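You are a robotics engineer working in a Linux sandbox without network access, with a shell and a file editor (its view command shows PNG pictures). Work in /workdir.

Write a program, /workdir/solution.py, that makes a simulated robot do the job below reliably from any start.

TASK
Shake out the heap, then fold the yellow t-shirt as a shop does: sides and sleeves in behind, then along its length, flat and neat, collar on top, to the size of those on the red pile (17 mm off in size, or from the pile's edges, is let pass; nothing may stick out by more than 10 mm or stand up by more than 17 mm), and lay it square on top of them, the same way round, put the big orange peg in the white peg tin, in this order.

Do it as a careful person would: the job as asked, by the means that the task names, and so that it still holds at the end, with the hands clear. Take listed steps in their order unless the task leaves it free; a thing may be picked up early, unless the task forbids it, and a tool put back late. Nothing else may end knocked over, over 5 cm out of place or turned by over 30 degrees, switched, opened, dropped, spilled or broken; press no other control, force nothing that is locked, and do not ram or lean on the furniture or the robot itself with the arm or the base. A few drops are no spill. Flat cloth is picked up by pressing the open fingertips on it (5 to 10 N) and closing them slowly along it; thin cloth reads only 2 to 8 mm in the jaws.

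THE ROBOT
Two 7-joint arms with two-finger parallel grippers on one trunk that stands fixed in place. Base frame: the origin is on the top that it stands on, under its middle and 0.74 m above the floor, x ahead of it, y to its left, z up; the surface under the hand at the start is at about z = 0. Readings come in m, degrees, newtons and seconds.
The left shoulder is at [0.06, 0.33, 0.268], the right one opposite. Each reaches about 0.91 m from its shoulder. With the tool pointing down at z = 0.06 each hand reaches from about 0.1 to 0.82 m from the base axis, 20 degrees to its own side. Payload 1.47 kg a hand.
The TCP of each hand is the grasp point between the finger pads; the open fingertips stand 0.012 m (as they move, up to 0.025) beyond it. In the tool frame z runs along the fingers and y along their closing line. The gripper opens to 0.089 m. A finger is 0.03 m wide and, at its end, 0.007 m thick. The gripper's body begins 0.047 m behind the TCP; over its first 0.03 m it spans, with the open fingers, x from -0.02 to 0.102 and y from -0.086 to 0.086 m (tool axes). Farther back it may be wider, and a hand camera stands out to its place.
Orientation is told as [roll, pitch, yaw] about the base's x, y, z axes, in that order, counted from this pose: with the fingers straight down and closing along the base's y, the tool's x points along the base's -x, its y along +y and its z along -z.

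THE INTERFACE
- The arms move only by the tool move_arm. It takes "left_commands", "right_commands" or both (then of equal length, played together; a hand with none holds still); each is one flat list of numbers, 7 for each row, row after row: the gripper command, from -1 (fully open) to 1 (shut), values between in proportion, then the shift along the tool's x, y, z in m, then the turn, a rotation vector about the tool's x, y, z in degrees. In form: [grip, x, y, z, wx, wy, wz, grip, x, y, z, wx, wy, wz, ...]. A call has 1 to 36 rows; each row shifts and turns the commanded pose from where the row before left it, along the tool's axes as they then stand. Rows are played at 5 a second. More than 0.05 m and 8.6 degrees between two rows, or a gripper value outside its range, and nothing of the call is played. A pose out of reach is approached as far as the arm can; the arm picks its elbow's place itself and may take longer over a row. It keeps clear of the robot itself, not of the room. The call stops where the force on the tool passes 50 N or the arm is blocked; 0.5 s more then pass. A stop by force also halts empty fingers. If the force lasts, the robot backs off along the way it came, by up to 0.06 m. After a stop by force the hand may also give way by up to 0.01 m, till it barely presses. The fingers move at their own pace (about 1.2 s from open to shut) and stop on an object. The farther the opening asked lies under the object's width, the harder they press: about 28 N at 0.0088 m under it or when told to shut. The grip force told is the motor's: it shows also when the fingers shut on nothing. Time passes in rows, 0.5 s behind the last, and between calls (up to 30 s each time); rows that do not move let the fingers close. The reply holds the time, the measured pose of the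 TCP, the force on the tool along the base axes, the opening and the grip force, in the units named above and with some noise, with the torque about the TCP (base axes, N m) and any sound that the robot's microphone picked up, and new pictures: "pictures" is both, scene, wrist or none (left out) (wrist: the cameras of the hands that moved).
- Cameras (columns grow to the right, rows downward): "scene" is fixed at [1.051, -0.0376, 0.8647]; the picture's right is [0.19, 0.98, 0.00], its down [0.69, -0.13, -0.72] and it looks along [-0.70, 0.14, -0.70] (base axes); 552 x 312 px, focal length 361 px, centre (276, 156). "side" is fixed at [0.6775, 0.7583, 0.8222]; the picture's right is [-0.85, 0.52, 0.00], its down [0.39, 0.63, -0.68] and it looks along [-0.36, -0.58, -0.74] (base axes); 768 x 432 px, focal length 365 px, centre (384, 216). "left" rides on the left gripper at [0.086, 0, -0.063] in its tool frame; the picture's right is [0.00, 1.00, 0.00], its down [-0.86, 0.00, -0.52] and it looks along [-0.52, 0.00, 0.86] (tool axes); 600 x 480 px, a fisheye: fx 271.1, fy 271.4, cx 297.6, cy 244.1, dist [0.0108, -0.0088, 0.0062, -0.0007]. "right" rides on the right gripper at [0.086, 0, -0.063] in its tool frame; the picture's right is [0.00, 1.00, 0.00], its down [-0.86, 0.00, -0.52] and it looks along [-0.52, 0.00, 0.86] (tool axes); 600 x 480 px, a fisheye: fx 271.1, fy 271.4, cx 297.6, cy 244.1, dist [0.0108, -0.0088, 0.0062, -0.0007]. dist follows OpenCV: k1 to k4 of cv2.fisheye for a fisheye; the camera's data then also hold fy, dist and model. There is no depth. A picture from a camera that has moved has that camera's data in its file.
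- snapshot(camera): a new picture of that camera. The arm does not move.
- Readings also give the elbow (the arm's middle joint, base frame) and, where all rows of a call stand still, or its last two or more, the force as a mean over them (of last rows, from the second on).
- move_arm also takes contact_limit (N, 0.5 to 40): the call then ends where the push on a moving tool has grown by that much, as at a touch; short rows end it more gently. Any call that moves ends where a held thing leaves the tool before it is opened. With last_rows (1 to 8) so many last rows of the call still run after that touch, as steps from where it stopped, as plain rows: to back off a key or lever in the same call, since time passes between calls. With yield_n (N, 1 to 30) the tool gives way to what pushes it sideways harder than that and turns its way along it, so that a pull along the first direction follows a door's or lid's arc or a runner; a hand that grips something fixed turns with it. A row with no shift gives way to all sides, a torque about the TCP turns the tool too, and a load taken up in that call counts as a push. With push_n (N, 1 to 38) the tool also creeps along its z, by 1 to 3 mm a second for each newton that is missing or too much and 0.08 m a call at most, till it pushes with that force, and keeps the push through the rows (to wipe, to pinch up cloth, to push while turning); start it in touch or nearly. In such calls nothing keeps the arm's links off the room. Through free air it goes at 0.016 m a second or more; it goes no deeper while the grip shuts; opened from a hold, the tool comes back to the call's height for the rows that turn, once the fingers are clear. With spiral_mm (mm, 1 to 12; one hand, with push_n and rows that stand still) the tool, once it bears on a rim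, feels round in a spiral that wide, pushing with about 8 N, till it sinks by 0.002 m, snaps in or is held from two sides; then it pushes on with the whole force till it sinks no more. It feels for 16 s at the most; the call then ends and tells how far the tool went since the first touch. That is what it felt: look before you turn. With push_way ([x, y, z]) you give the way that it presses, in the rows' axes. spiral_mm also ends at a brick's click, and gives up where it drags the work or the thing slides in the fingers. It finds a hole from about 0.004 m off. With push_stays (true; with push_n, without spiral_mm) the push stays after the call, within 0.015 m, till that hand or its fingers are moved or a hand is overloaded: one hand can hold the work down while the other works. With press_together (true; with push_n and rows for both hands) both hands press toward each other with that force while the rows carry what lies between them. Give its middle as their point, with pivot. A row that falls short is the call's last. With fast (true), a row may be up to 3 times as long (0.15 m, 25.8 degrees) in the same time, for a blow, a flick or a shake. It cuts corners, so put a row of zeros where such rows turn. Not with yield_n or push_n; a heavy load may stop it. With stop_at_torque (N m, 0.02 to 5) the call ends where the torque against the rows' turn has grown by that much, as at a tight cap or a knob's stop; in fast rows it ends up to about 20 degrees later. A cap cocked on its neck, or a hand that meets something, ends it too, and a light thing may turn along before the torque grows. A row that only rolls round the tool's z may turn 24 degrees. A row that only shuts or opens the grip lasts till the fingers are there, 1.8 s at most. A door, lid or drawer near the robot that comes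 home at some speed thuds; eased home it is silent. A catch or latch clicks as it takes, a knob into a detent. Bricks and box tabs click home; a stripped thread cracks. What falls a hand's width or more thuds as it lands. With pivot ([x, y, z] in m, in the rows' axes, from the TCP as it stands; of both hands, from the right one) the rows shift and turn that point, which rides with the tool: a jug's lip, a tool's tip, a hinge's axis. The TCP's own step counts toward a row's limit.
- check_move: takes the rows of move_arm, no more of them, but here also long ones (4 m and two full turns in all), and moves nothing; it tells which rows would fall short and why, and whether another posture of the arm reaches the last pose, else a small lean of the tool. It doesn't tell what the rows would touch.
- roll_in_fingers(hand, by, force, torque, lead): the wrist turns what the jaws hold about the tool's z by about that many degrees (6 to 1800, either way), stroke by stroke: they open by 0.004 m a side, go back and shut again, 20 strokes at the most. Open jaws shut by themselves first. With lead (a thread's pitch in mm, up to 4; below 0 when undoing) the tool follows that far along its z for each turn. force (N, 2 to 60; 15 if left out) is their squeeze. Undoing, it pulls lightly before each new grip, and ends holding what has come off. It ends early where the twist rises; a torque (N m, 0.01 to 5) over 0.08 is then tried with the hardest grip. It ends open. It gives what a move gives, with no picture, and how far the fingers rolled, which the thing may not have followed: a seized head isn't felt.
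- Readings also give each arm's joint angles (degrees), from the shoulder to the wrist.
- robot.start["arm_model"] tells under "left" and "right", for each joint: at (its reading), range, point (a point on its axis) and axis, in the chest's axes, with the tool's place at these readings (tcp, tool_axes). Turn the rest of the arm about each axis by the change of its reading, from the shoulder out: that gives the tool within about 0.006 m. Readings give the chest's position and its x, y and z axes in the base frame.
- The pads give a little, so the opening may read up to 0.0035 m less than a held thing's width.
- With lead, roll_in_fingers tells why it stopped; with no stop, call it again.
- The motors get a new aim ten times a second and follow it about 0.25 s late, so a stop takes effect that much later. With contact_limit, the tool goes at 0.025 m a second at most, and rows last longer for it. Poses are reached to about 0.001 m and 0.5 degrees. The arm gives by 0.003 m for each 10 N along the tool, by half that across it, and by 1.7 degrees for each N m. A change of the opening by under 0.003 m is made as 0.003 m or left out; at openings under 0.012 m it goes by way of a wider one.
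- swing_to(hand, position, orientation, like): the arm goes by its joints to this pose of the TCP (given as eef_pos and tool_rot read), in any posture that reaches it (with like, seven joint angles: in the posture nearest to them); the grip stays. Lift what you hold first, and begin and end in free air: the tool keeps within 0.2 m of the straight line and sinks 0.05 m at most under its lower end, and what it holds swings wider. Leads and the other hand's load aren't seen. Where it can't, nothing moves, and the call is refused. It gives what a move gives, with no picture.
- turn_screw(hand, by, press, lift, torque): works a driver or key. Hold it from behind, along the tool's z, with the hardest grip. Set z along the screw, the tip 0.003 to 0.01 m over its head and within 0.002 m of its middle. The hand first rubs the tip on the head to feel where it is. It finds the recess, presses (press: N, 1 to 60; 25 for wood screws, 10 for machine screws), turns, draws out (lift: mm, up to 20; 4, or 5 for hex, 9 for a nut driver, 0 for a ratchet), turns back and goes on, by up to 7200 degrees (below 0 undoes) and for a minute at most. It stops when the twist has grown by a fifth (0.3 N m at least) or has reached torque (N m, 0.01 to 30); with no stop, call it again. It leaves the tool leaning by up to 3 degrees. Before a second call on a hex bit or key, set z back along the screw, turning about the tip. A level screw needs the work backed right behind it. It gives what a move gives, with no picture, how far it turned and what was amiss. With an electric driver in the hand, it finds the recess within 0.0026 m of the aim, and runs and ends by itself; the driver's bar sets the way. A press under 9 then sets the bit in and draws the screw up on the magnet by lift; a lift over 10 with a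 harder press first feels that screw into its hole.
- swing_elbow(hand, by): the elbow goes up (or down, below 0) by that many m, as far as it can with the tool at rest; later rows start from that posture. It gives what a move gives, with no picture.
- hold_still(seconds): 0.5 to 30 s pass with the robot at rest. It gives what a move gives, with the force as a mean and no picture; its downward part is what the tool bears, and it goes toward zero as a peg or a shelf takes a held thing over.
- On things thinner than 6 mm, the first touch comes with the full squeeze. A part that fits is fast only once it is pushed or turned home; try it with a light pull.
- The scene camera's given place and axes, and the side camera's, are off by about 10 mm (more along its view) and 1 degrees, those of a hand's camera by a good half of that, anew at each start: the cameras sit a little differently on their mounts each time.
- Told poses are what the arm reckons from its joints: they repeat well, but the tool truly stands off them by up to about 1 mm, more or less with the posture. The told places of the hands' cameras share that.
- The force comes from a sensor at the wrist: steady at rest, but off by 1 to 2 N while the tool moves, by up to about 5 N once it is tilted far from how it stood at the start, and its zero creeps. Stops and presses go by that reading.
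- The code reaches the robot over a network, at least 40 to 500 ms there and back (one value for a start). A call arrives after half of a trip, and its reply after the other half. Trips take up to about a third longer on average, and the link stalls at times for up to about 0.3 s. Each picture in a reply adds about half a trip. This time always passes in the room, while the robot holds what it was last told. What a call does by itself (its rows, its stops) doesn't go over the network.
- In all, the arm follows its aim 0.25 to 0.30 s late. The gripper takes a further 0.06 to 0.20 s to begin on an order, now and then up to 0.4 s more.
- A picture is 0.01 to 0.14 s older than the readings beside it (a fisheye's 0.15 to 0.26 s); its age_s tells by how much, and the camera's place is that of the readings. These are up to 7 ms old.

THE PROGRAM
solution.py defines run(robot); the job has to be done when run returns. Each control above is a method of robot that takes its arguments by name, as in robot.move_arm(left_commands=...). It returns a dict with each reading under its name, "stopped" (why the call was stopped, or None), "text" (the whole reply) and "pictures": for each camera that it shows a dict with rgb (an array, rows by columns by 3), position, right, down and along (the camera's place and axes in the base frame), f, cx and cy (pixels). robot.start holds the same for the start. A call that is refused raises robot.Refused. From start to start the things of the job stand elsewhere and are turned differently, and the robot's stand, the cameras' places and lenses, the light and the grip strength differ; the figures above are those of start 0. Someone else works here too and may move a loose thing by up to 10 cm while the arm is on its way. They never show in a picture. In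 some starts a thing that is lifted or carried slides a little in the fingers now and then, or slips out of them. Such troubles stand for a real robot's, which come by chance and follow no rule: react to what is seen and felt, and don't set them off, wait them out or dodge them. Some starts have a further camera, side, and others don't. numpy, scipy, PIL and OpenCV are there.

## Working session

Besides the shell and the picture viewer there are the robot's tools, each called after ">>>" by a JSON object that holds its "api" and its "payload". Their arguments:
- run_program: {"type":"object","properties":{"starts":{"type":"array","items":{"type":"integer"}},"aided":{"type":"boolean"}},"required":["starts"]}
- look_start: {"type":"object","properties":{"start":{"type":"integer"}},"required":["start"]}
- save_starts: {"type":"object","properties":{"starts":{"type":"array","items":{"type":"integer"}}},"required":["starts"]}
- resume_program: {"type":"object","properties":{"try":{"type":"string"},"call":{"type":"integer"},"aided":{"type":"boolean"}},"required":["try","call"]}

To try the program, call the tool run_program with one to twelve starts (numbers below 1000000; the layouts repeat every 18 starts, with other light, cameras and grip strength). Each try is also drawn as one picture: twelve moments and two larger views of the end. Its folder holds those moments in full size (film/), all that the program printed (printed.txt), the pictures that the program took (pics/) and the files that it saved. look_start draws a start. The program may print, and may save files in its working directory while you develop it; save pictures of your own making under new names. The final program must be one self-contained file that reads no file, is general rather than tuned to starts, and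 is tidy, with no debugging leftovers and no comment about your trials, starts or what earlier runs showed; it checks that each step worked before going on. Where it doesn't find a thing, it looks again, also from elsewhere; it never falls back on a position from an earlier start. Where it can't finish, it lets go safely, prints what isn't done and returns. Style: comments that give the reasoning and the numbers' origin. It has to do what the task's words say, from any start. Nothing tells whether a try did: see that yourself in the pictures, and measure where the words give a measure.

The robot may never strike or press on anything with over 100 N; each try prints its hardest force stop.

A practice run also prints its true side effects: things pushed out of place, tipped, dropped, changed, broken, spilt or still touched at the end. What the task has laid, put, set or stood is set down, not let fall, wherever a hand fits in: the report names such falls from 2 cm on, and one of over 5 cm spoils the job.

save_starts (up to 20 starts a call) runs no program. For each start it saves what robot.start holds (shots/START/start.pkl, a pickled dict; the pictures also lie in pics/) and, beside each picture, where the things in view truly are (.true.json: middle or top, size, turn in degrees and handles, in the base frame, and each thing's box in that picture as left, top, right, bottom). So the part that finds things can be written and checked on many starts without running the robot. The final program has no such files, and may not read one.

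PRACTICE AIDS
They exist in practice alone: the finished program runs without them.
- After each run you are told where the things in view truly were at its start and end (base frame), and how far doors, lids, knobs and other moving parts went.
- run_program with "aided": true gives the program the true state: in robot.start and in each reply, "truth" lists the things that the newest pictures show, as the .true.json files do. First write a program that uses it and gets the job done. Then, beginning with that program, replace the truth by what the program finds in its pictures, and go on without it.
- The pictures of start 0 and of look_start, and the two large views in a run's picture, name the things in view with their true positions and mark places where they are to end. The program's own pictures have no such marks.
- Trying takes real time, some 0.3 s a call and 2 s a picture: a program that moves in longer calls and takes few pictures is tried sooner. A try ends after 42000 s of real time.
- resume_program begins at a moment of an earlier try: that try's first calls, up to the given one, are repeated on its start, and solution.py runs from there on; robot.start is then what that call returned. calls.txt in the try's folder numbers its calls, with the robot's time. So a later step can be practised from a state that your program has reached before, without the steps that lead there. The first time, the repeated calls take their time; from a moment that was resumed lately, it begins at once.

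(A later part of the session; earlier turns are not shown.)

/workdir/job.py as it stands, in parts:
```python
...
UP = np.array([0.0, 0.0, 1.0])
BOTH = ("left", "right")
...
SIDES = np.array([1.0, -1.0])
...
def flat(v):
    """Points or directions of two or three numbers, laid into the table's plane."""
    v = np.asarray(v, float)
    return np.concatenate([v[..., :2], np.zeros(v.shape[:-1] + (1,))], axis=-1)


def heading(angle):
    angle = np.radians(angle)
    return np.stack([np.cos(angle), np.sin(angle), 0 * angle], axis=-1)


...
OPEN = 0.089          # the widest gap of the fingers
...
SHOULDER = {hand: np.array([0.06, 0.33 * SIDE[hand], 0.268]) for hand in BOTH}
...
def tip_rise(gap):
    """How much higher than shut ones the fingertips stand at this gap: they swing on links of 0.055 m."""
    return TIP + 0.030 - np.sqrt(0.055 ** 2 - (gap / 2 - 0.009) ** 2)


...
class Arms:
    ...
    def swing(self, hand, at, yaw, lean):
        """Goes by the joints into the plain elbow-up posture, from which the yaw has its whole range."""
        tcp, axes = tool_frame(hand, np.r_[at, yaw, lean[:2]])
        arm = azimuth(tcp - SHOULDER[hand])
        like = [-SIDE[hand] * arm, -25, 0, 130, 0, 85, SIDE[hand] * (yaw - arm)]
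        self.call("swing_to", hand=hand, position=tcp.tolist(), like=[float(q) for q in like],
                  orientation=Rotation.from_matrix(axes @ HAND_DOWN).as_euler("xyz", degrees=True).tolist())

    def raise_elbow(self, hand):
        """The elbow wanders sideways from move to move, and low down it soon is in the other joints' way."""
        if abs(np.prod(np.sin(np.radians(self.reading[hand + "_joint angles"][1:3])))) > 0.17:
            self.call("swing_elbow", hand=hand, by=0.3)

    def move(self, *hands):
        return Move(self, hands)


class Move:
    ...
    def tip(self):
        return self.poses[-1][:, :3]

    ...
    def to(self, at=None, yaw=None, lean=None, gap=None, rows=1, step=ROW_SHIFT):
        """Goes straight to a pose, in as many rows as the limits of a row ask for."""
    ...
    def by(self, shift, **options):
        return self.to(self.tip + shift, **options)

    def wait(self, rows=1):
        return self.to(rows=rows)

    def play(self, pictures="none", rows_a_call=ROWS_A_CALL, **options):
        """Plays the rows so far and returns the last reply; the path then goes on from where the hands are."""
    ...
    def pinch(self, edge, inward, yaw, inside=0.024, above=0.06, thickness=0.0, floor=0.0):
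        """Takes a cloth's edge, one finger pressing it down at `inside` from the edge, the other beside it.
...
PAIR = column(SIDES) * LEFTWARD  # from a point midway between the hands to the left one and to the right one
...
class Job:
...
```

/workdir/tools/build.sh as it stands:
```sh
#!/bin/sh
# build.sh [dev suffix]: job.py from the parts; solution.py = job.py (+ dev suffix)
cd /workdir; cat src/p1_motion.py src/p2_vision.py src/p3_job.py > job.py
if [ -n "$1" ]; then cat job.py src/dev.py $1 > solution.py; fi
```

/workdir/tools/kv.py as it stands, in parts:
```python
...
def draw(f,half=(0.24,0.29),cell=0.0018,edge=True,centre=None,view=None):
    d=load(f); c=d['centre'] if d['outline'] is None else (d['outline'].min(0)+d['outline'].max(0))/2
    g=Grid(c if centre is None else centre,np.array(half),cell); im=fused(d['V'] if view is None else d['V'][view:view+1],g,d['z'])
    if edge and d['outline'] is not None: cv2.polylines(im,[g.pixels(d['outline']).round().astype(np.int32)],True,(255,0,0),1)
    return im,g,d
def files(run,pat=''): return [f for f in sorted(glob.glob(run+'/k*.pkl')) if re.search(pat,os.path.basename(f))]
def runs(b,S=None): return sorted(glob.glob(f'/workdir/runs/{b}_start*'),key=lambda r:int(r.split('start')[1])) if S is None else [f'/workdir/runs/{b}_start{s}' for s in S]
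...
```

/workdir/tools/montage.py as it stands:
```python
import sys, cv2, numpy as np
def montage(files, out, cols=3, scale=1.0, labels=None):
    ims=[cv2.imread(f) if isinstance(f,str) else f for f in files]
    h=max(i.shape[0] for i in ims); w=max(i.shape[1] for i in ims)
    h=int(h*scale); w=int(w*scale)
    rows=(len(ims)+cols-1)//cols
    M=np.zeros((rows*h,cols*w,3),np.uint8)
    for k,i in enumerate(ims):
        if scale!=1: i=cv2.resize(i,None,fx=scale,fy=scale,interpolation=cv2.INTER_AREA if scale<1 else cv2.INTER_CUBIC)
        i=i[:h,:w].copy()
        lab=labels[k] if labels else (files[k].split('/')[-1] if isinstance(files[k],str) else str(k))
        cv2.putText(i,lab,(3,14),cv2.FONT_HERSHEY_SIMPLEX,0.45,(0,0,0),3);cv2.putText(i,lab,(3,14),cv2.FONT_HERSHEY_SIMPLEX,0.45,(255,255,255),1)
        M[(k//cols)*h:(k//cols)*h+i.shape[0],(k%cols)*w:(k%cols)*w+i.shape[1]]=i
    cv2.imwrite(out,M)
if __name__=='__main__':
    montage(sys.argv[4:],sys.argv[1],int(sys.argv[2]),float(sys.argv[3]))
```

View /workdir/view/a.png

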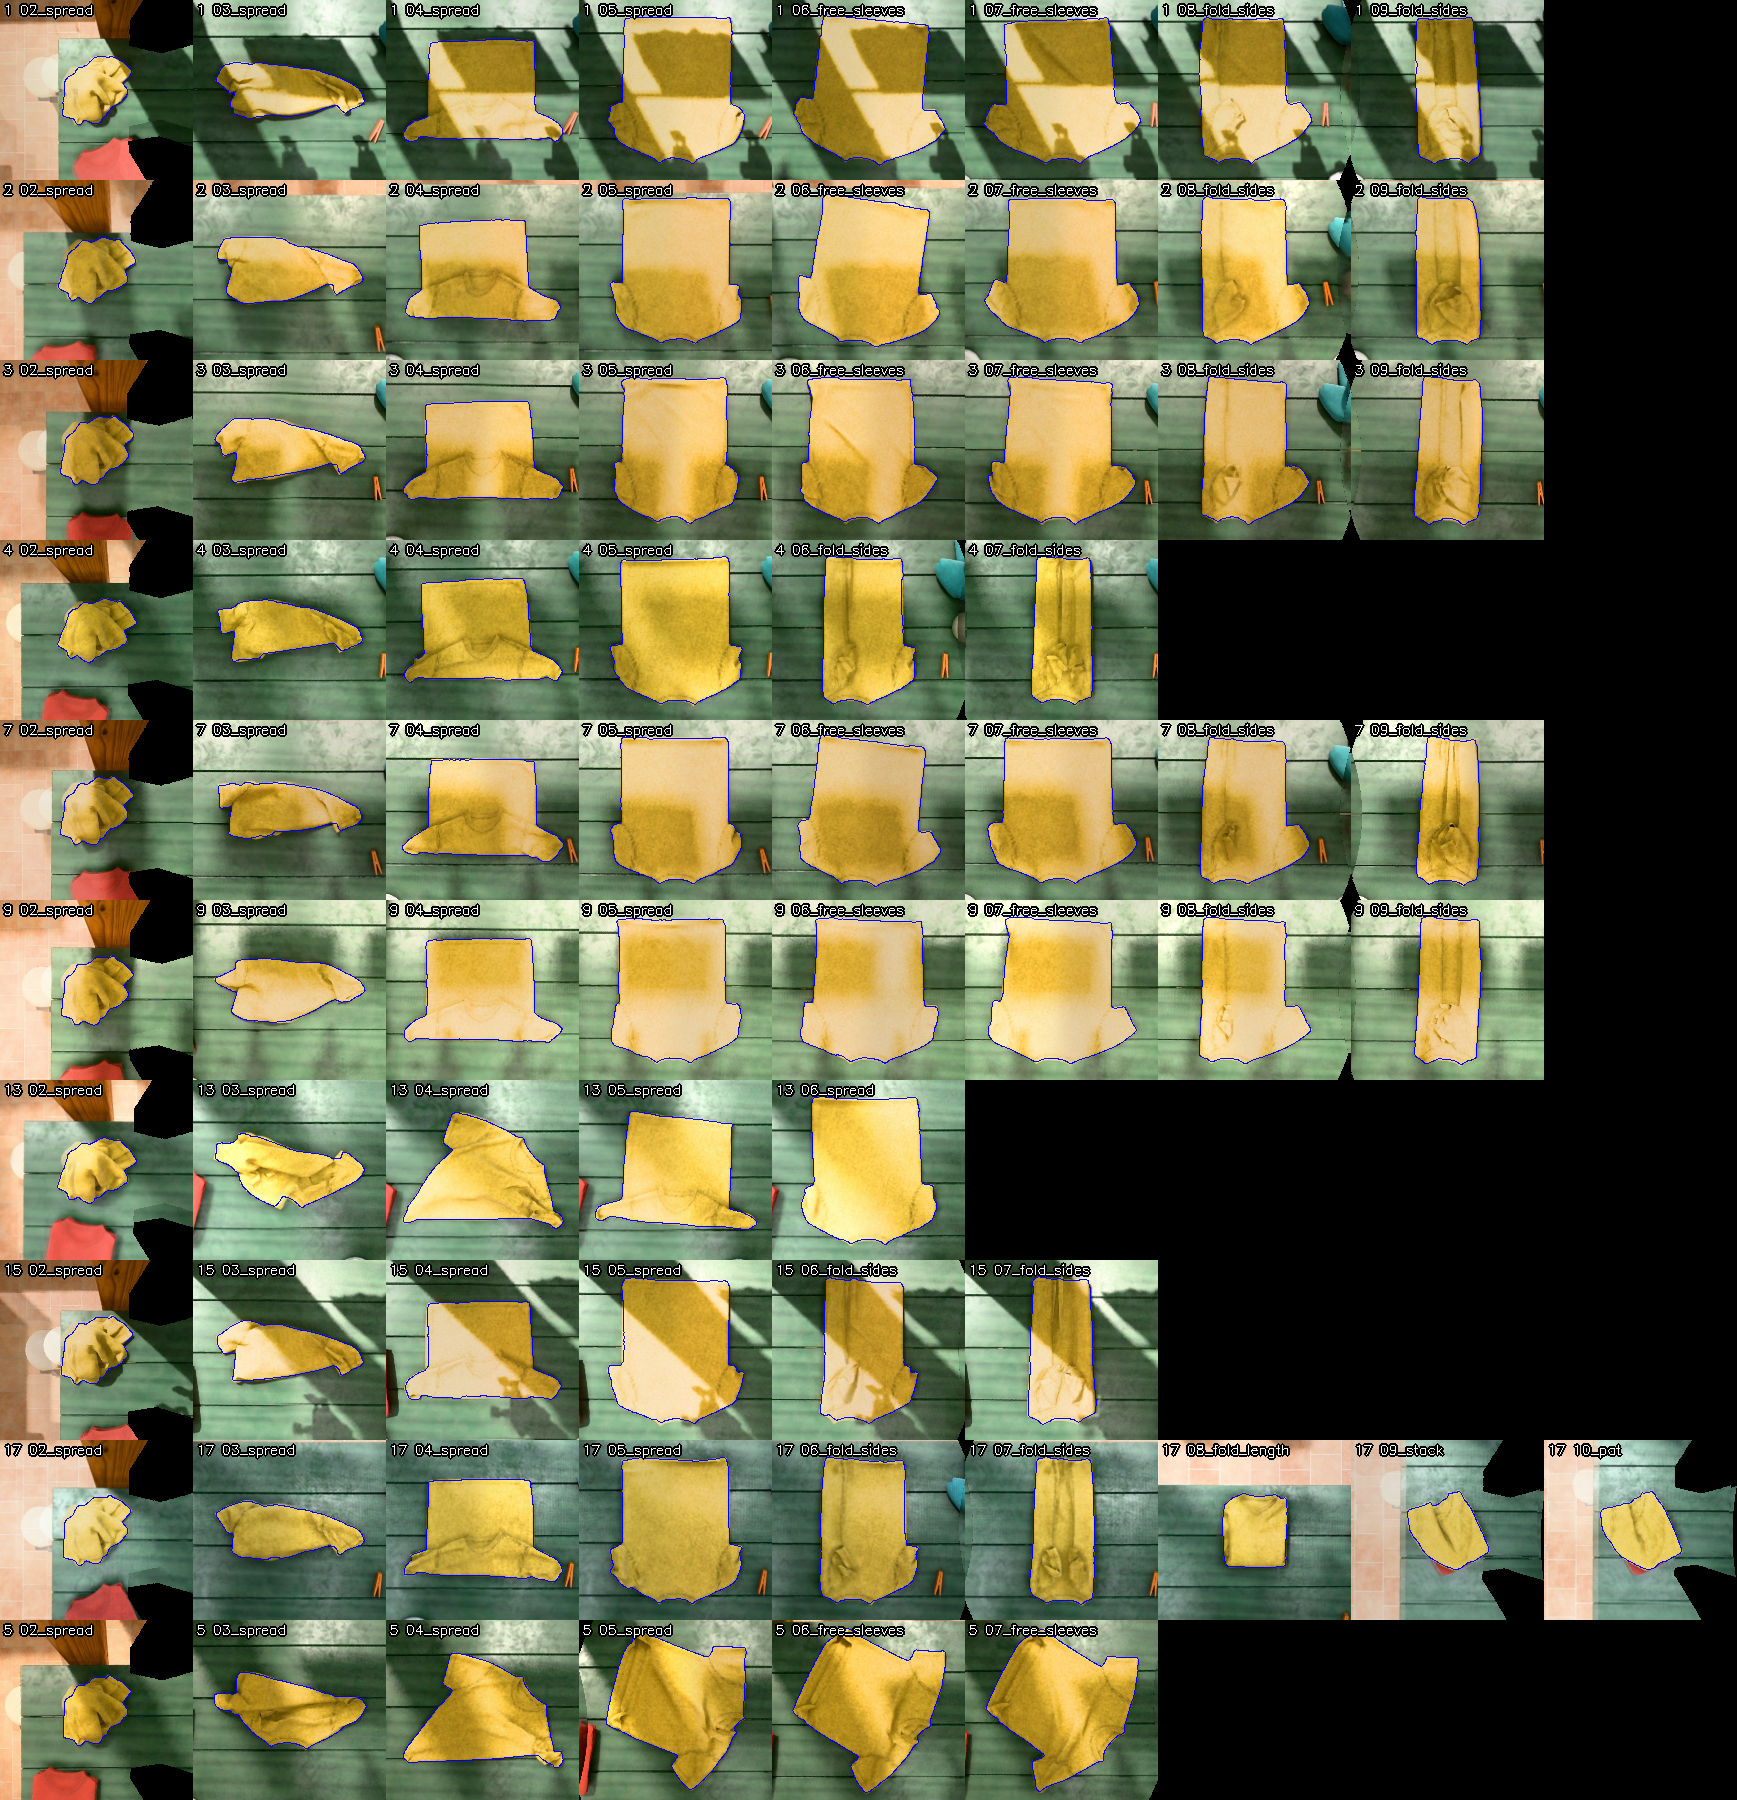

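```bash
cd /workdir && python3 - <<'E'
import sys; sys.path.insert(0,'tools')
from kv import *
it=[]
for s in (1,2,3,4,7,9,15,17):
    f=files(runs('017',[s])[0],'fold_sides')[-1]; it.append((draw(f,half=(0.23,0.115),cell=0.0011,edge=False)[0],str(s)))
montage([i[0] for i in it],'view/a.png',8,1.0,[i[1] for i in it])
fs=sorted(glob.glob('runs/017_start17/pics/*_s*.png')); print([f[-14:] for f in fs])
E
grep -A3 'fold_length\|stack\|/pat' runs/017_start17/log.txt | grep -v '^--' | cut -c1-260 | sed -n 1,90p; for s in 1 2 3 4 7 9 15 17; do grep 'Y corners' runs/017_start$s/log.txt | awk '{printf "%s ", $(NF-2)}'; echo; done
```

```text
['/000_scene.png', 's/000_side.png', '/062_scene.png', '/063_scene.png', '/064_scene.png', '/066_scene.png', '/067_scene.png', '/068_scene.png', '/070_scene.png', '/071_scene.png', '/072_scene.png', '/073_scene.png', '/075_scene.png', '/076_scene.png', '/077_scene.png', '/078_scene.png', '/079_scene.png', '/080_scene.png', '/085_scene.png', '/086_scene.png', '/087_scene.png', '/088_scene.png', '/089_scene.png', '/090_scene.png']
#56 move_ rest/fold_length t=148.7 (+3.2) real 89 
      l [0.505 0.199 0.141] yaw 89 lean [4. 0.] F [0.5, 0.3, 0.0] o 0.0036 q [3, 1, 14, 128, -2, 48, 107]
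      r [0.507 0.072 0.148] yaw -88 lean [ 4. -0.] F [-0.3, 0.5, -0.1] o 0.0033 q [59, 27, -19, 92, 7, 60, 126]
      Y corners [[0.407, 0.046, 0.016], [0.624, 0.053, 0.002], [0.627, 0.219, 0.008], [0.406, 0.221, 0.026]] own [[0.619, 0.173, 0.016], [0.612, 0.115, 0.019], [0.521, 0.077, 0.017], [0.462, 0.212, 0.013]] neck [0.502, 0.125, 0.156] top 0.161 open 0.27
#57 move_ rest/fold_length t=152.9 (+4.2) real 100 
      l [0.659 0.196 0.091] yaw 88 lean [0. 0.] F [-0.1, 0.3, 0.3] o 0.0345 q [5, 34, 10, 89, -7, 58, 106]
      r [0.668 0.068 0.092] yaw -88 lean [4. 2.] F [-0.4, 0.2, 0.3] o 0.0351 q [40, 60, -15, 45, 14, 71, 117]
      Y corners [[0.439, 0.045, 0.02], [0.647, 0.042, 0.01], [0.627, 0.226, 0.009], [0.44, 0.221, 0.026]] own [[0.619, 0.176, 0.011], [0.611, 0.115, 0.015], [0.528, 0.076, 0.009], [0.478, 0.215, 0.009]] neck [0.654, 0.121, 0.002] top 0.043 open 0.28
   KEEP 8 ['fold_length'] (array([0.544, 0.133]), np.float64(0.0397))
   PACKET [0.548 0.134] collar az -0.7  0.190 x 0.221 out 0.002
#59 move_ stack/alone t=158.9 (+3.1) real 9 
      r [ 0.359 -0.298  0.26 ] yaw -90 lean [-0.  0.] F [-0.4, 0.0, 0.4] o 0.0888 q [42, -40, -27, 138, -17, 80, 114]
      Y corners [[0.439, 0.045, 0.02], [0.647, 0.042, 0.01], [0.627, 0.226, 0.009], [0.44, 0.221, 0.026]] own [[0.619, 0.176, 0.011], [0.611, 0.115, 0.015], [0.528, 0.076, 0.009], [0.478, 0.215, 0.009]] neck [0.654, 0.121, 0.002] top 0.043 open 0.28
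#60 move_ stack/take t=162.4 (+3.5) real 59 
      l [0.472 0.136 0.008] yaw 89 lean [16. -0.] F [0.2, 0.6, 0.9] o 0.0063 q [19, 13, 4, 143, -39, 11, 150]
      Y corners [[0.444, 0.054, 0.021], [0.644, 0.042, 0.016], [0.628, 0.227, 0.009], [0.442, 0.212, 0.013]] own [[0.619, 0.175, 0.011], [0.609, 0.114, 0.015], [0.528, 0.075, 0.009], [0.48, 0.215, 0.009]] neck [0.65, 0.12, 0.002] top 0.041 open 0.26
#61 move_ rest/stack t=166.2 (+3.8) real 88 
      l [0.549 0.302 0.271] yaw 98 lean [-0.  0.] F [-0.3, 0.3, 0.3] o 0.006 q [-8, 2, 12, 103, -1, 75, 102]
      Y corners [[0.6, 0.227, 0.118], [0.638, 0.339, 0.113], [0.476, 0.387, 0.151], [0.471, 0.299, 0.149]] own [[0.527, 0.312, 0.059], [0.549, 0.295, 0.117], [0.549, 0.253, 0.196], [0.504, 0.372, 0.064]] neck [0.573, 0.284, 0.088] top 0.296 open 0.13
#62 move_ rest/stack t=169.1 (+2.9) real 71 
      l [0.407 0.686 0.272] yaw 120 lean [0. 0.] F [0.0, 0.5, 0.0] o 0.006 q [-31, 3, -15, 102, 1, 74, 74]
      Y corners [[0.421, 0.601, 0.275], [0.488, 0.652, 0.107], [0.472, 0.763, 0.115], [0.313, 0.704, 0.14]] own [[0.384, 0.699, 0.058], [0.412, 0.684, 0.118], [0.426, 0.642, 0.194], [0.351, 0.71, 0.062]] neck [0.415, 0.682, 0.088] top 0.296 open 0.13
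#63 move_ rest/stack t=171.5 (+2.4) real 84 
      l [0.269 0.61  0.083] yaw 120 lean [17.  9.] F [0.9, 0.5, 0.2] o 0.006 q [-38, -23, -21, 167, 4, 18, 57]
      Y corners [[0.273, 0.532, 0.075], [0.452, 0.61, 0.034], [0.402, 0.753, 0.054], [0.257, 0.697, 0.062]] own [[0.384, 0.696, 0.011], [0.384, 0.675, 0.062], [0.335, 0.606, 0.05], [0.337, 0.73, 0.046]] neck [0.404, 0.669, 0.017] top 0.105 open 0.23
#64 move_ rest/stack t=175.4 (+3.9) real 81 
      l [0.198 0.57  0.132] yaw 120 lean [25. 13.] F [-0.1, 0.4, 0.5] o 0.0348 q [-58, -61, -24, 180, -1, 39, 46]
      Y corners [[0.24, 0.503, 0.052], [0.427, 0.596, 0.052], [0.357, 0.741, 0.069], [0.197, 0.624, 0.058]] own [[0.368, 0.707, 0.043], [0.342, 0.655, 0.063], [0.312, 0.582, 0.051], [0.307, 0.724, 0.049]] neck [0.387, 0.659, 0.043] top 0.093 open 0.26
#65 move_ search/views_of t=178.4 (+3.0) real 9 
   KEEP 9 ['stack'] (array([0.302, 0.624]), np.float64(0.0363))
   PACKET [0.307 0.627] collar az 35.8  0.182 x 0.232 out 0.009
#69 move_ rest/pat t=184.2 (+2.1) real 15 
      l [0.369 0.672 0.077] yaw 126 lean [0. 0.] F [0.0, 0.5, 0.4] o 0.0297 q [-51, 9, 3, 129, -1, 42, 78]
      Y corners [[0.24, 0.503, 0.052], [0.427, 0.596, 0.052], [0.357, 0.741, 0.068], [0.197, 0.624, 0.058]] own [[0.368, 0.707, 0.043], [0.341, 0.655, 0.06], [0.312, 0.582, 0.051], [0.307, 0.724, 0.049]] neck [0.388, 0.659, 0.043] top 0.09 open 0.26
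#70 move_ rest/pat t=186.2 (+2.0) real 53 stopped in row 1 (left hand): the force on the tool changed by as much as was asked; the commanded pose now lies on the row's line, as far along as the tool got
      l [0.37  0.672 0.054] yaw 126 lean [0. 0.] F [-0.1, 0.4, 2.8] o 0.0297 q [-50, 12, 2, 130, -1, 38, 79]
      > stopped in row 1 (left hand): the force on the tool changed by as much as was asked; the commanded pose now lies on the row's line, as far along as the tool got
      Y corners [[0.24, 0.504, 0.053], [0.428, 0.596, 0.048], [0.348, 0.744, 0.058], [0.2, 0.627, 0.061]] own [[0.368, 0.708, 0.043], [0.34, 0.652, 0.05], [0.312, 0.582, 0.051], [0.307, 0.724, 0.048]] neck [0.393, 0.66, 0.043] top 0.086 open 0.26
#71 move_ rest/pat t=188.6 (+2.4) real 48 
      l [0.313 0.631 0.076] yaw 126 lean [-0. -0.] F [-0.2, 0.2, 0.9] o 0.0297 q [-50, -2, 0, 143, 0, 40, 76]
      Y corners [[0.24, 0.504, 0.053], [0.428, 0.596, 0.048], [0.36, 0.742, 0.063], [0.199, 0.627, 0.06]] own [[0.368, 0.708, 0.043], [0.34, 0.652, 0.055], [0.312, 0.582, 0.051], [0.307, 0.724, 0.048]] neck [0.392, 0.66, 0.043] top 0.087 open 0.26
#72 move_ rest/pat t=190.6 (+2.0) real 53 stopped in row 1 (left hand): the force on the tool changed by as much as was asked; the commanded pose now lies on the row's line, as far along as the tool got
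      l [0.312 0.631 0.055] yaw 126 lean [-0.  0.] F [0.0, 0.6, 2.8] o 0.0297 q [-50, 0, 0, 144, 0, 35, 76]
      > stopped in row 1 (left hand): the force on the tool changed by as much as was asked; the commanded pose now lies on the row's line, as far along as the tool got
      Y corners [[0.24, 0.504, 0.054], [0.426, 0.599, 0.052], [0.348, 0.743, 0.058], [0.201, 0.628, 0.062]] own [[0.368, 0.708, 0.043], [0.339, 0.652, 0.051], [0.312, 0.582, 0.05], [0.308, 0.724, 0.048]] neck [0.392, 0.66, 0.043] top 0.081 open 0.25
#73 move_ rest/pat t=192.3 (+1.7) real 34 
      l [0.254 0.59  0.076] yaw 126 lean [-0. -0.] F [-0.1, 0.4, 0.4] o 0.0297 q [-51, -15, -2, 156, -1, 39, 73]
      Y corners [[0.24, 0.504, 0.054], [0.427, 0.598, 0.048], [0.36, 0.741, 0.063], [0.199, 0.628, 0.06]] own [[0.368, 0.708, 0.043], [0.34, 0.652, 0.055], [0.312, 0.582, 0.051], [0.307, 0.724, 0.048]] neck [0.392, 0.66, 0.043] top 0.085 open 0.26
#74 move_ rest/pat t=194.3 (+2.0) real 41 stopped in row 1 (left hand): the force on the tool changed by as much as was asked; the commanded pose now lies on the row's line, as far along as the tool got
      l [0.256 0.59  0.053] yaw 126 lean [ 0. -0.] F [-0.6, 0.4, 2.9] o 0.0297 q [-51, -11, -2, 157, -1, 34, 73]
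      > stopped in row 1 (left hand): the force on the tool changed by as much as was asked; the commanded pose now lies on the row's line, as far along as the tool got
      Y corners [[0.239, 0.505, 0.054], [0.427, 0.596, 0.05], [0.347, 0.745, 0.056], [0.199, 0.627, 0.06]] own [[0.368, 0.708, 0.043], [0.34, 0.652, 0.055], [0.312, 0.582, 0.05], [0.307, 0.724, 0.048]] neck [0.392, 0.66, 0.043] top 0.082 open 0.26
0.111 0.111 0.111 0.111 0.111 0.111 0.111 0.111 0.111 0.065 0.065 0.031 0.035 0.023 0.025 0.025 0.02 0.024 0.024 0.024 0.024 0.081 0.041 0.041 0.041 0.041 0.041 0.041 0.041 0.041 0.041 0.041 0.041 
0.111 0.111 0.111 0.111 0.111 0.111 0.111 0.111 0.111 0.045 0.028 0.034 0.03 0.022 0.022 0.022 0.075 0.026 0.026 0.026 0.025 0.057 0.057 0.057 0.055 0.053 0.053 0.053 0.053 0.053 0.053 0.053 
0.111 0.111 0.111 0.111 0.111 0.111 0.111 0.111 0.111 0.05 0.031 0.03 0.027 0.028 0.028 0.031 0.035 0.035 0.035 0.035 0.029 0.029 0.029 0.029 0.028 0.028 0.028 0.028 0.028 0.028 0.028 
0.111 0.111 0.111 0.111 0.111 0.111 0.111 0.111 0.111 0.055 0.03 0.034 0.034 0.033 0.034 0.034 0.034 0.034 0.039 0.039 0.039 0.039 0.036 0.036 0.036 0.036 0.036 0.036 0.036 
0.111 0.111 0.111 0.111 0.111 0.111 0.111 0.111 0.111 0.055 0.033 0.036 0.026 0.027 0.027 0.025 0.035 0.035 0.035 0.035 0.081 0.036 0.036 0.036 0.035 0.035 0.035 0.035 0.035 0.035 0.035 0.035 
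0.111 0.111 0.111 0.111 0.111 0.111 0.111 0.111 0.111 0.055 0.033 0.023 0.027 0.023 0.023 0.023 0.034 0.034 0.034 0.034 0.077 0.033 0.033 0.033 0.033 0.032 0.032 0.032 0.032 0.032 0.032 0.032 0.032 0.032 
0.111 0.111 0.111 0.111 0.111 0.111 0.111 0.111 0.111 0.054 0.054 0.032 0.026 0.026 0.026 0.029 0.029 0.029 0.029 0.029 0.029 0.028 0.028 0.028 0.028 0.028 0.028 0.028 0.028 
0.111 0.111 0.111 0.111 0.111 0.111 0.111 0.111 0.111 0.052 0.029 0.041 0.041 0.031 0.031 0.031 0.031 0.031 0.047 0.047 0.047 0.047 0.161 0.043 0.043 0.043 0.041 0.296 0.296 0.105 0.093 0.093 0.093 0.09 0.086 0.087 0.081 0.085 0.082 0.085 0.085 0.085 0.085 0.085 0.085 0.085 0.085 0.085 
```

View /workdir/view/a.png

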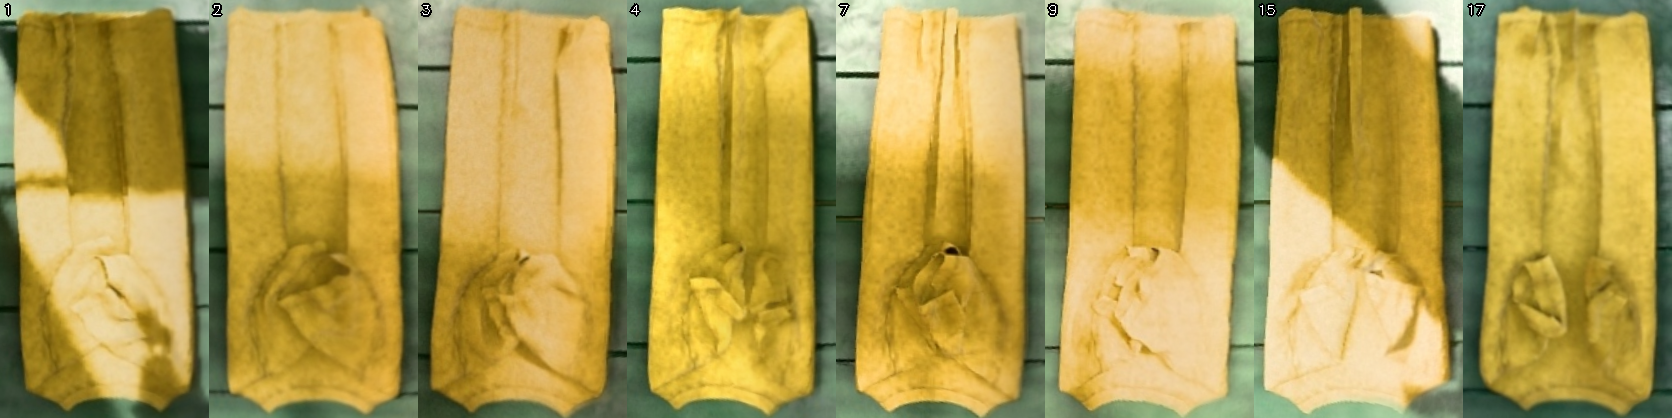

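```bash
cd /workdir && grep -v 'Y corners' runs/017_start9/log.txt | grep -A2 'put_peg_away' | grep -v '^--' | cut -c1-190 | tail -32;  grep -v 'Y corners' runs/017_start2/log.txt | tail -30 | cut -c1-190; python3 - <<'E'
import sys; sys.path.insert(0,'tools')
from kv import *
ims=[];lab=[]
for s in (1,2,3,4,9,13,15,17):
    for f in sorted(glob.glob(f'runs/017_start{s}/pics/*_right.png'))[-2:]: ims.append(cv2.imread(f)); lab.append(f[9:])
montage(ims,'view/a.png',4,0.65,lab)
E
```

```text
#78 move_ _run_code/put_peg_away t=213.3 (+1.2) real 4 
      r [ 0.367 -0.535  0.162] yaw 90 lean [0. 0.] F [0.4, 0.3, 0.1] o 0.0151 q [43, -47, -66, 138, -44, 72, -87]
      > stops so far: 1, the hardest at 50 N
#81 move_ _run_code/put_peg_away t=223.5 (+3.4) real 12 
      r [ 0.382 -0.496  0.182] yaw 8 lean [  0. -14.] F [0.0, 0.5, 0.0] o 0.0151 q [20, -29, -36, 144, -34, 62, -4]
      > stops so far: 1, the hardest at 50 N
#82 move_ _run_code/put_peg_away t=226.6 (+3.1) real 11 
      r [ 0.368 -0.537  0.075] yaw 90 lean [-0. -0.] F [0.2, -0.1, -0.7] o 0.0151 q [46, -33, -80, 145, -44, 51, -91]
      > stops so far: 1, the hardest at 50 N
#83 move_ _run_code/put_peg_away t=228.3 (+1.7) real 6 stopped in row 1 (right hand): the force on the tool changed by as much as was asked; the commanded pose now lies on the row's line, as
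      r [ 0.367 -0.537  0.059] yaw 90 lean [-0. -0.] F [0.2, 0.0, -0.4] o 0.0151 q [49, -31, -85, 145, -45, 47, -91]
      > stops so far: 1, the hardest at 50 N
#84 move_ _run_code/put_peg_away t=230.0 (+1.7) real 6 
      r [ 0.367 -0.537  0.159] yaw 90 lean [ 0. -0.] F [0.1, 0.5, -0.3] o 0.0148 q [36, -38, -63, 139, -37, 66, -93]
      > stops so far: 1, the hardest at 50 N
#87 move_ _run_code/put_peg_away t=240.0 (+3.2) real 11 
      r [ 0.381 -0.497  0.182] yaw 8 lean [ -0. -14.] F [0.3, 0.2, 0.2] o 0.0148 q [12, -27, -29, 144, -31, 60, -7]
      > stops so far: 1, the hardest at 50 N
#88 move_ _run_code/put_peg_away t=243.0 (+3.0) real 11 
      r [ 0.369 -0.538  0.077] yaw 90 lean [ 0. -0.] F [0.2, 0.0, 0.0] o 0.0148 q [40, -23, -75, 146, -32, 45, -100]
      > stops so far: 1, the hardest at 50 N
#89 move_ _run_code/put_peg_away t=244.7 (+1.7) real 7 stopped in row 1 (right hand): the force on the tool changed by as much as was asked; the commanded pose now lies on the row's line, as
      r [ 0.367 -0.537  0.056] yaw 90 lean [ 0. -0.] F [0.2, 0.0, -0.1] o 0.0148 q [46, -19, -82, 147, -31, 40, -101]
      > stops so far: 1, the hardest at 50 N
#90 move_ _run_code/put_peg_away t=245.9 (+1.2) real 5 
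      r [ 0.367 -0.537  0.156] yaw 90 lean [ 0. -0.] F [0.6, 0.4, -0.3] o 0.0148 q [30, -32, -59, 140, -31, 62, -99]
      > stops so far: 1, the hardest at 50 N
    j.put_peg_away(); print('peg ok', file=sys.stderr)
    ~~~~~~~~~~~~~~^^
  File "solution.py", line 1059, in put_peg_away
    raise Setback("the peg does not go into the tin")
<run_path>.Setback: the peg does not go into the tin
#82 move_ _run_code/put_peg_away t=213.1 (+3.0) real 11 
      r [ 0.324 -0.349  0.075] yaw 90 lean [ 0. -0.] F [0.2, 0.0, 0.5] o 0.0155 q [36, -39, -45, 166, -36, 50, -67]
      > stops so far: 1, the hardest at 50 N
#83 move_ _run_code/put_peg_away t=216.7 (+3.6) real 14 stopped in row 2 (right hand): the force on the tool changed by as much as was asked; the commanded pose now lies on the row's line, a
      r [ 0.324 -0.349  0.007] yaw 90 lean [-0. -0.] F [-0.3, 0.0, 1.7] o 0.0155 q [42, -19, -56, 168, -36, 28, -69]
      > stops so far: 1, the hardest at 50 N
      > stopped in row 2 (right hand): the force on the tool changed by as much as was asked; the commanded pose now lies on the row's line, as far along as the tool got
#84 move_ _run_code/put_peg_away t=218.9 (+2.2) real 8 
      r [ 0.324 -0.349  0.157] yaw 90 lean [0. 0.] F [-0.1, -0.1, 0.4] o 0.0257 q [34, -49, -36, 158, -28, 68, -69]
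      > stops so far: 1, the hardest at 50 N
#85 move_ put_peg_away/views_of t=224.3 (+5.4) real 15 
      r [ 0.325 -0.328  0.26 ] yaw -90 lean [ -0. -22.] F [-0.6, 0.1, 0.0] o 0.0884 q [-7, -42, 21, 143, -8, 80, 100]
      > stops so far: 1, the hardest at 50 N
#86 move_ put_peg_away/views_of t=225.8 (+1.5) real 5 
      r [ 0.353 -0.258  0.219] yaw -90 lean [ -0. -30.] F [-0.8, 0.2, 0.1] o 0.0884 q [-8, -27, 37, 138, -11, 78, 118]
      > stops so far: 1, the hardest at 50 N
#87 swing views_of/raise_elbow t=226.8 (+1.0) real 2 
      r [ 0.353 -0.258  0.219] yaw -90 lean [ -0. -30.] F [-0.9, 0.2, 0.1] o 0.0884 q [2, -24, 29, 137, -15, 79, 122]
      > right hand out of reach, approached as far as the arm can: row 1
      > stops so far: 1, the hardest at 50 N
Traceback (most recent call last):
  File "solution.py", line 1121, in run
    try: main(robot)
         ~~~~^^^^^^^
  File "solution.py", line 1159, in main
    j.put_peg_away(); print('peg ok', file=sys.stderr)
    ~~~~~~~~~~~~~~^^
  File "solution.py", line 1065, in put_peg_away
    raise Setback("the peg is not in the tin")
<run_path>.Setback: the peg is not in the tin
```

View /workdir/view/a.png

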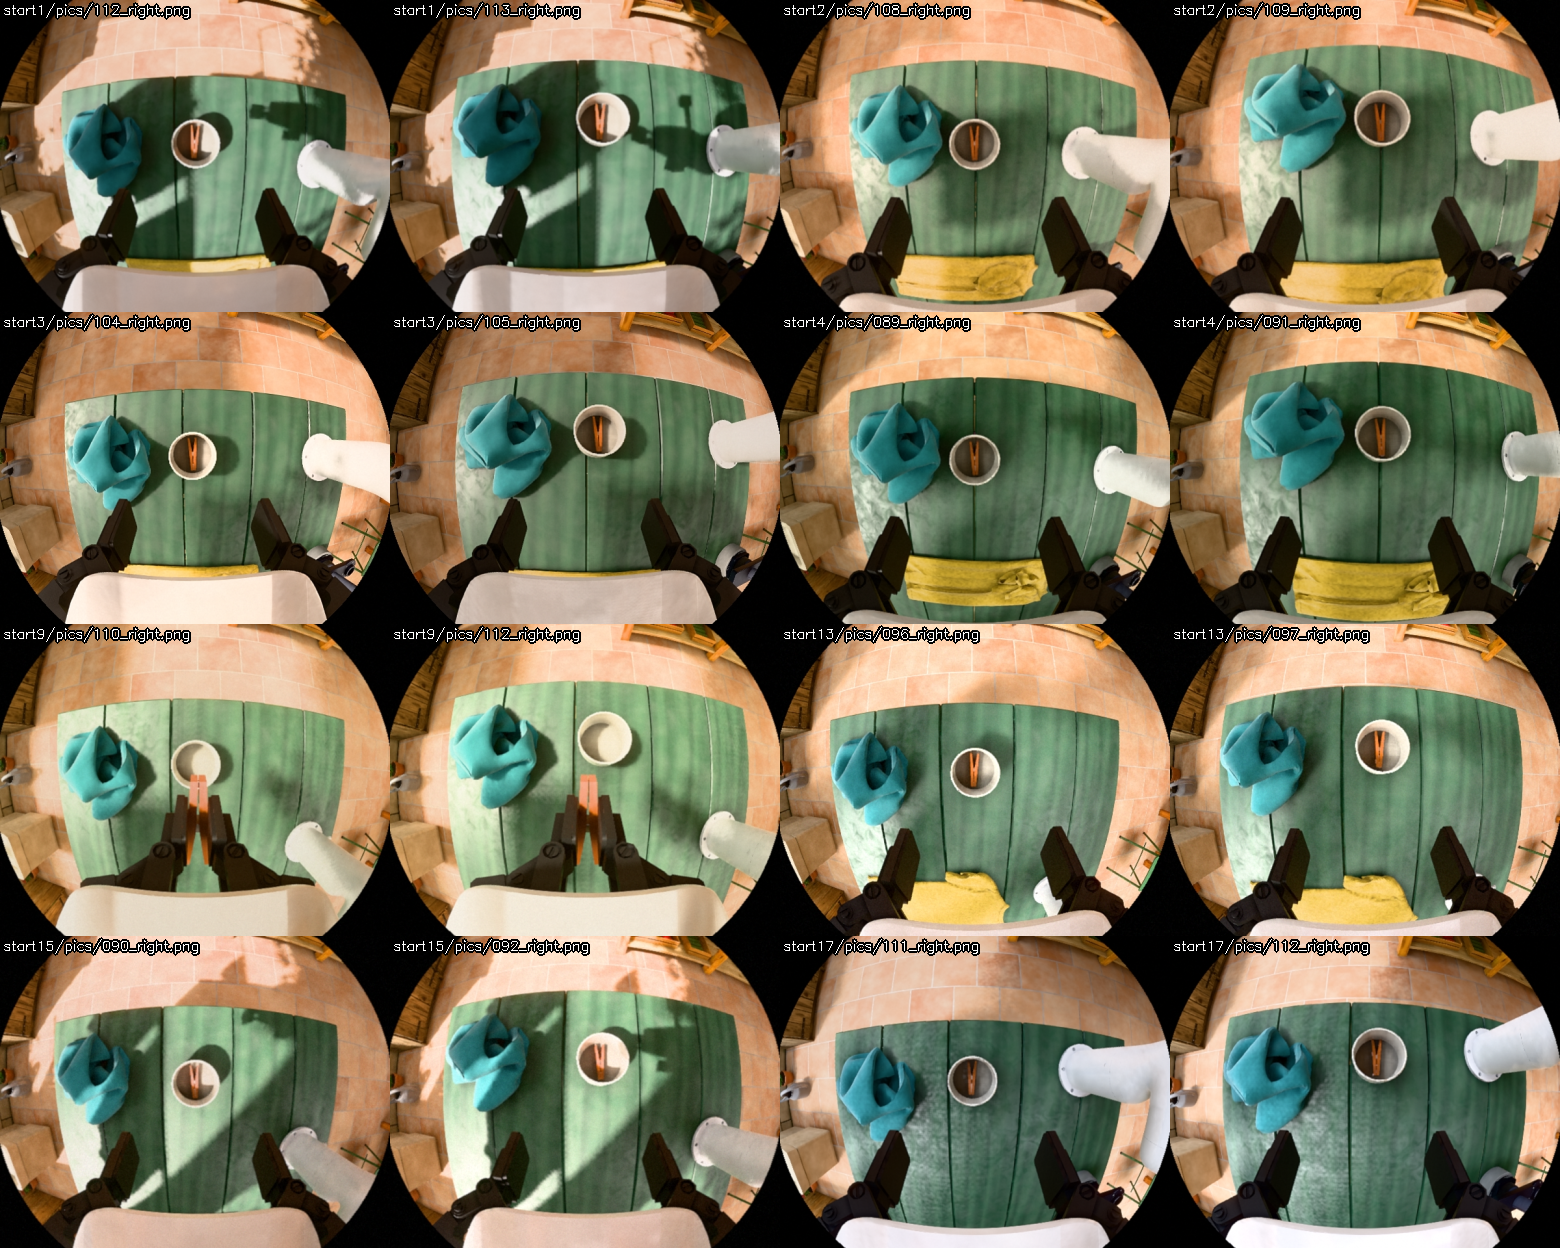

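```bash
cd /workdir && cat > exp/e018.py <<'E'
def main(robot):
    j = Job(robot); a = j.arms
    for k in (1, 0): a.swing(BOTH[k], np.array([0.36, 0.28 * SIDES[k], 0.275]), 90 * SIDES[k], 0 * UP)
    def probe(hand, x, y, yaw, gap=0.04):
        m = a.move(hand); p = np.array([x, y, -tip_rise(gap)])
        m.to(p + UP * 0.1, yaw, 0 * UP, gap).to(p + UP * 0.02).to(p + UP * 0.003).wait(2).play(); f0 = a.reading[hand + '_ft_force'][2]; out = []
        for z in np.arange(2, -9, -1):
            m.to(p + UP * z / 1000).wait(2).play(); f = a.reading[hand + '_ft_force'][2] - f0; out.append('%d:%.1f:%.1f' % (z, (m.tip[0, 2] - p[2]) * 1000, f))
            if f > 18: break
        print(hand[0], x, y, 'r %.2f' % np.linalg.norm(flat(p - SHOULDER[hand])), ' '.join(o for o in out if abs(float(o.split(':')[2])) > 0.5), file=sys.stderr); m.by(UP * 0.15).play()
    if START == 0:
        for x, y in ((0.21, 0.13), (0.21, 0.06), (0.3, 0.06), (0.45, 0.06), (0.6, 0.0)): probe('left', x, y, 65)
    if START == 4:
        for x, y in ((0.21, -0.13), (0.21, -0.06), (0.21, 0.06), (0.45, -0.06), (0.6, 0.1)): probe('right', x, y, -65)
    if START in (1, 7, 3, 17):
        for x, lane, yaw, floor in ((0.21, 0.0, 90, 0), (0.21, 0.0, 65, 0), (0.21, 0.0, 65, -0.003), (0.17, 0.05, 65, -0.003), (0.21, 0.13, 65, -0.003), (0.21, 0.0, 90, -0.003)):
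            m = a.move(*BOTH).to(np.array([0.41, lane, 0.26]) + 0.11 * PAIR, 90 * SIDES, 0 * UP, OPEN); m.play()
            for h in BOTH: a.raise_elbow(h)
            m = a.move(*BOTH); inward = heading((yaw - 90) * SIDES)
            try:
                m.pinch(np.array([x, lane, 0]) + 0.068 * PAIR, inward, yaw * SIDES, inside=0.03, thickness=0.004, floor=floor + {1: 0, 7: 0.001, 3: -0.001, 17: 0}[START])
                if START == 17:
                    P, F = m.poses, m.frames; n = len(P) - 8; m.poses, m.frames = P[:n + 1], F[:n + 1]; m.play(); out = []
                    for i in range(n + 1, len(P)):
                        m.poses.append(P[i]); m.frames.append(F[i]); m.play(); out.append([round(a.reading[h + '_ft_force'][2]) for h in BOTH])
                    print(out, file=sys.stderr)
                else: m.play()
                print(x, lane, yaw, floor, [a.reading[h + '_ft_force'][2] for h in BOTH], [np.round(a.reading[h + '_joint angles'][:3]).tolist() for h in BOTH], file=sys.stderr)
            except Setback as e: print(x, lane, yaw, floor, str(e)[:40], file=sys.stderr)
            a.move(*BOTH).by(UP * 0.1).play()
E
sh tools/build.sh exp/e018.py
```

```text
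(no output)
```

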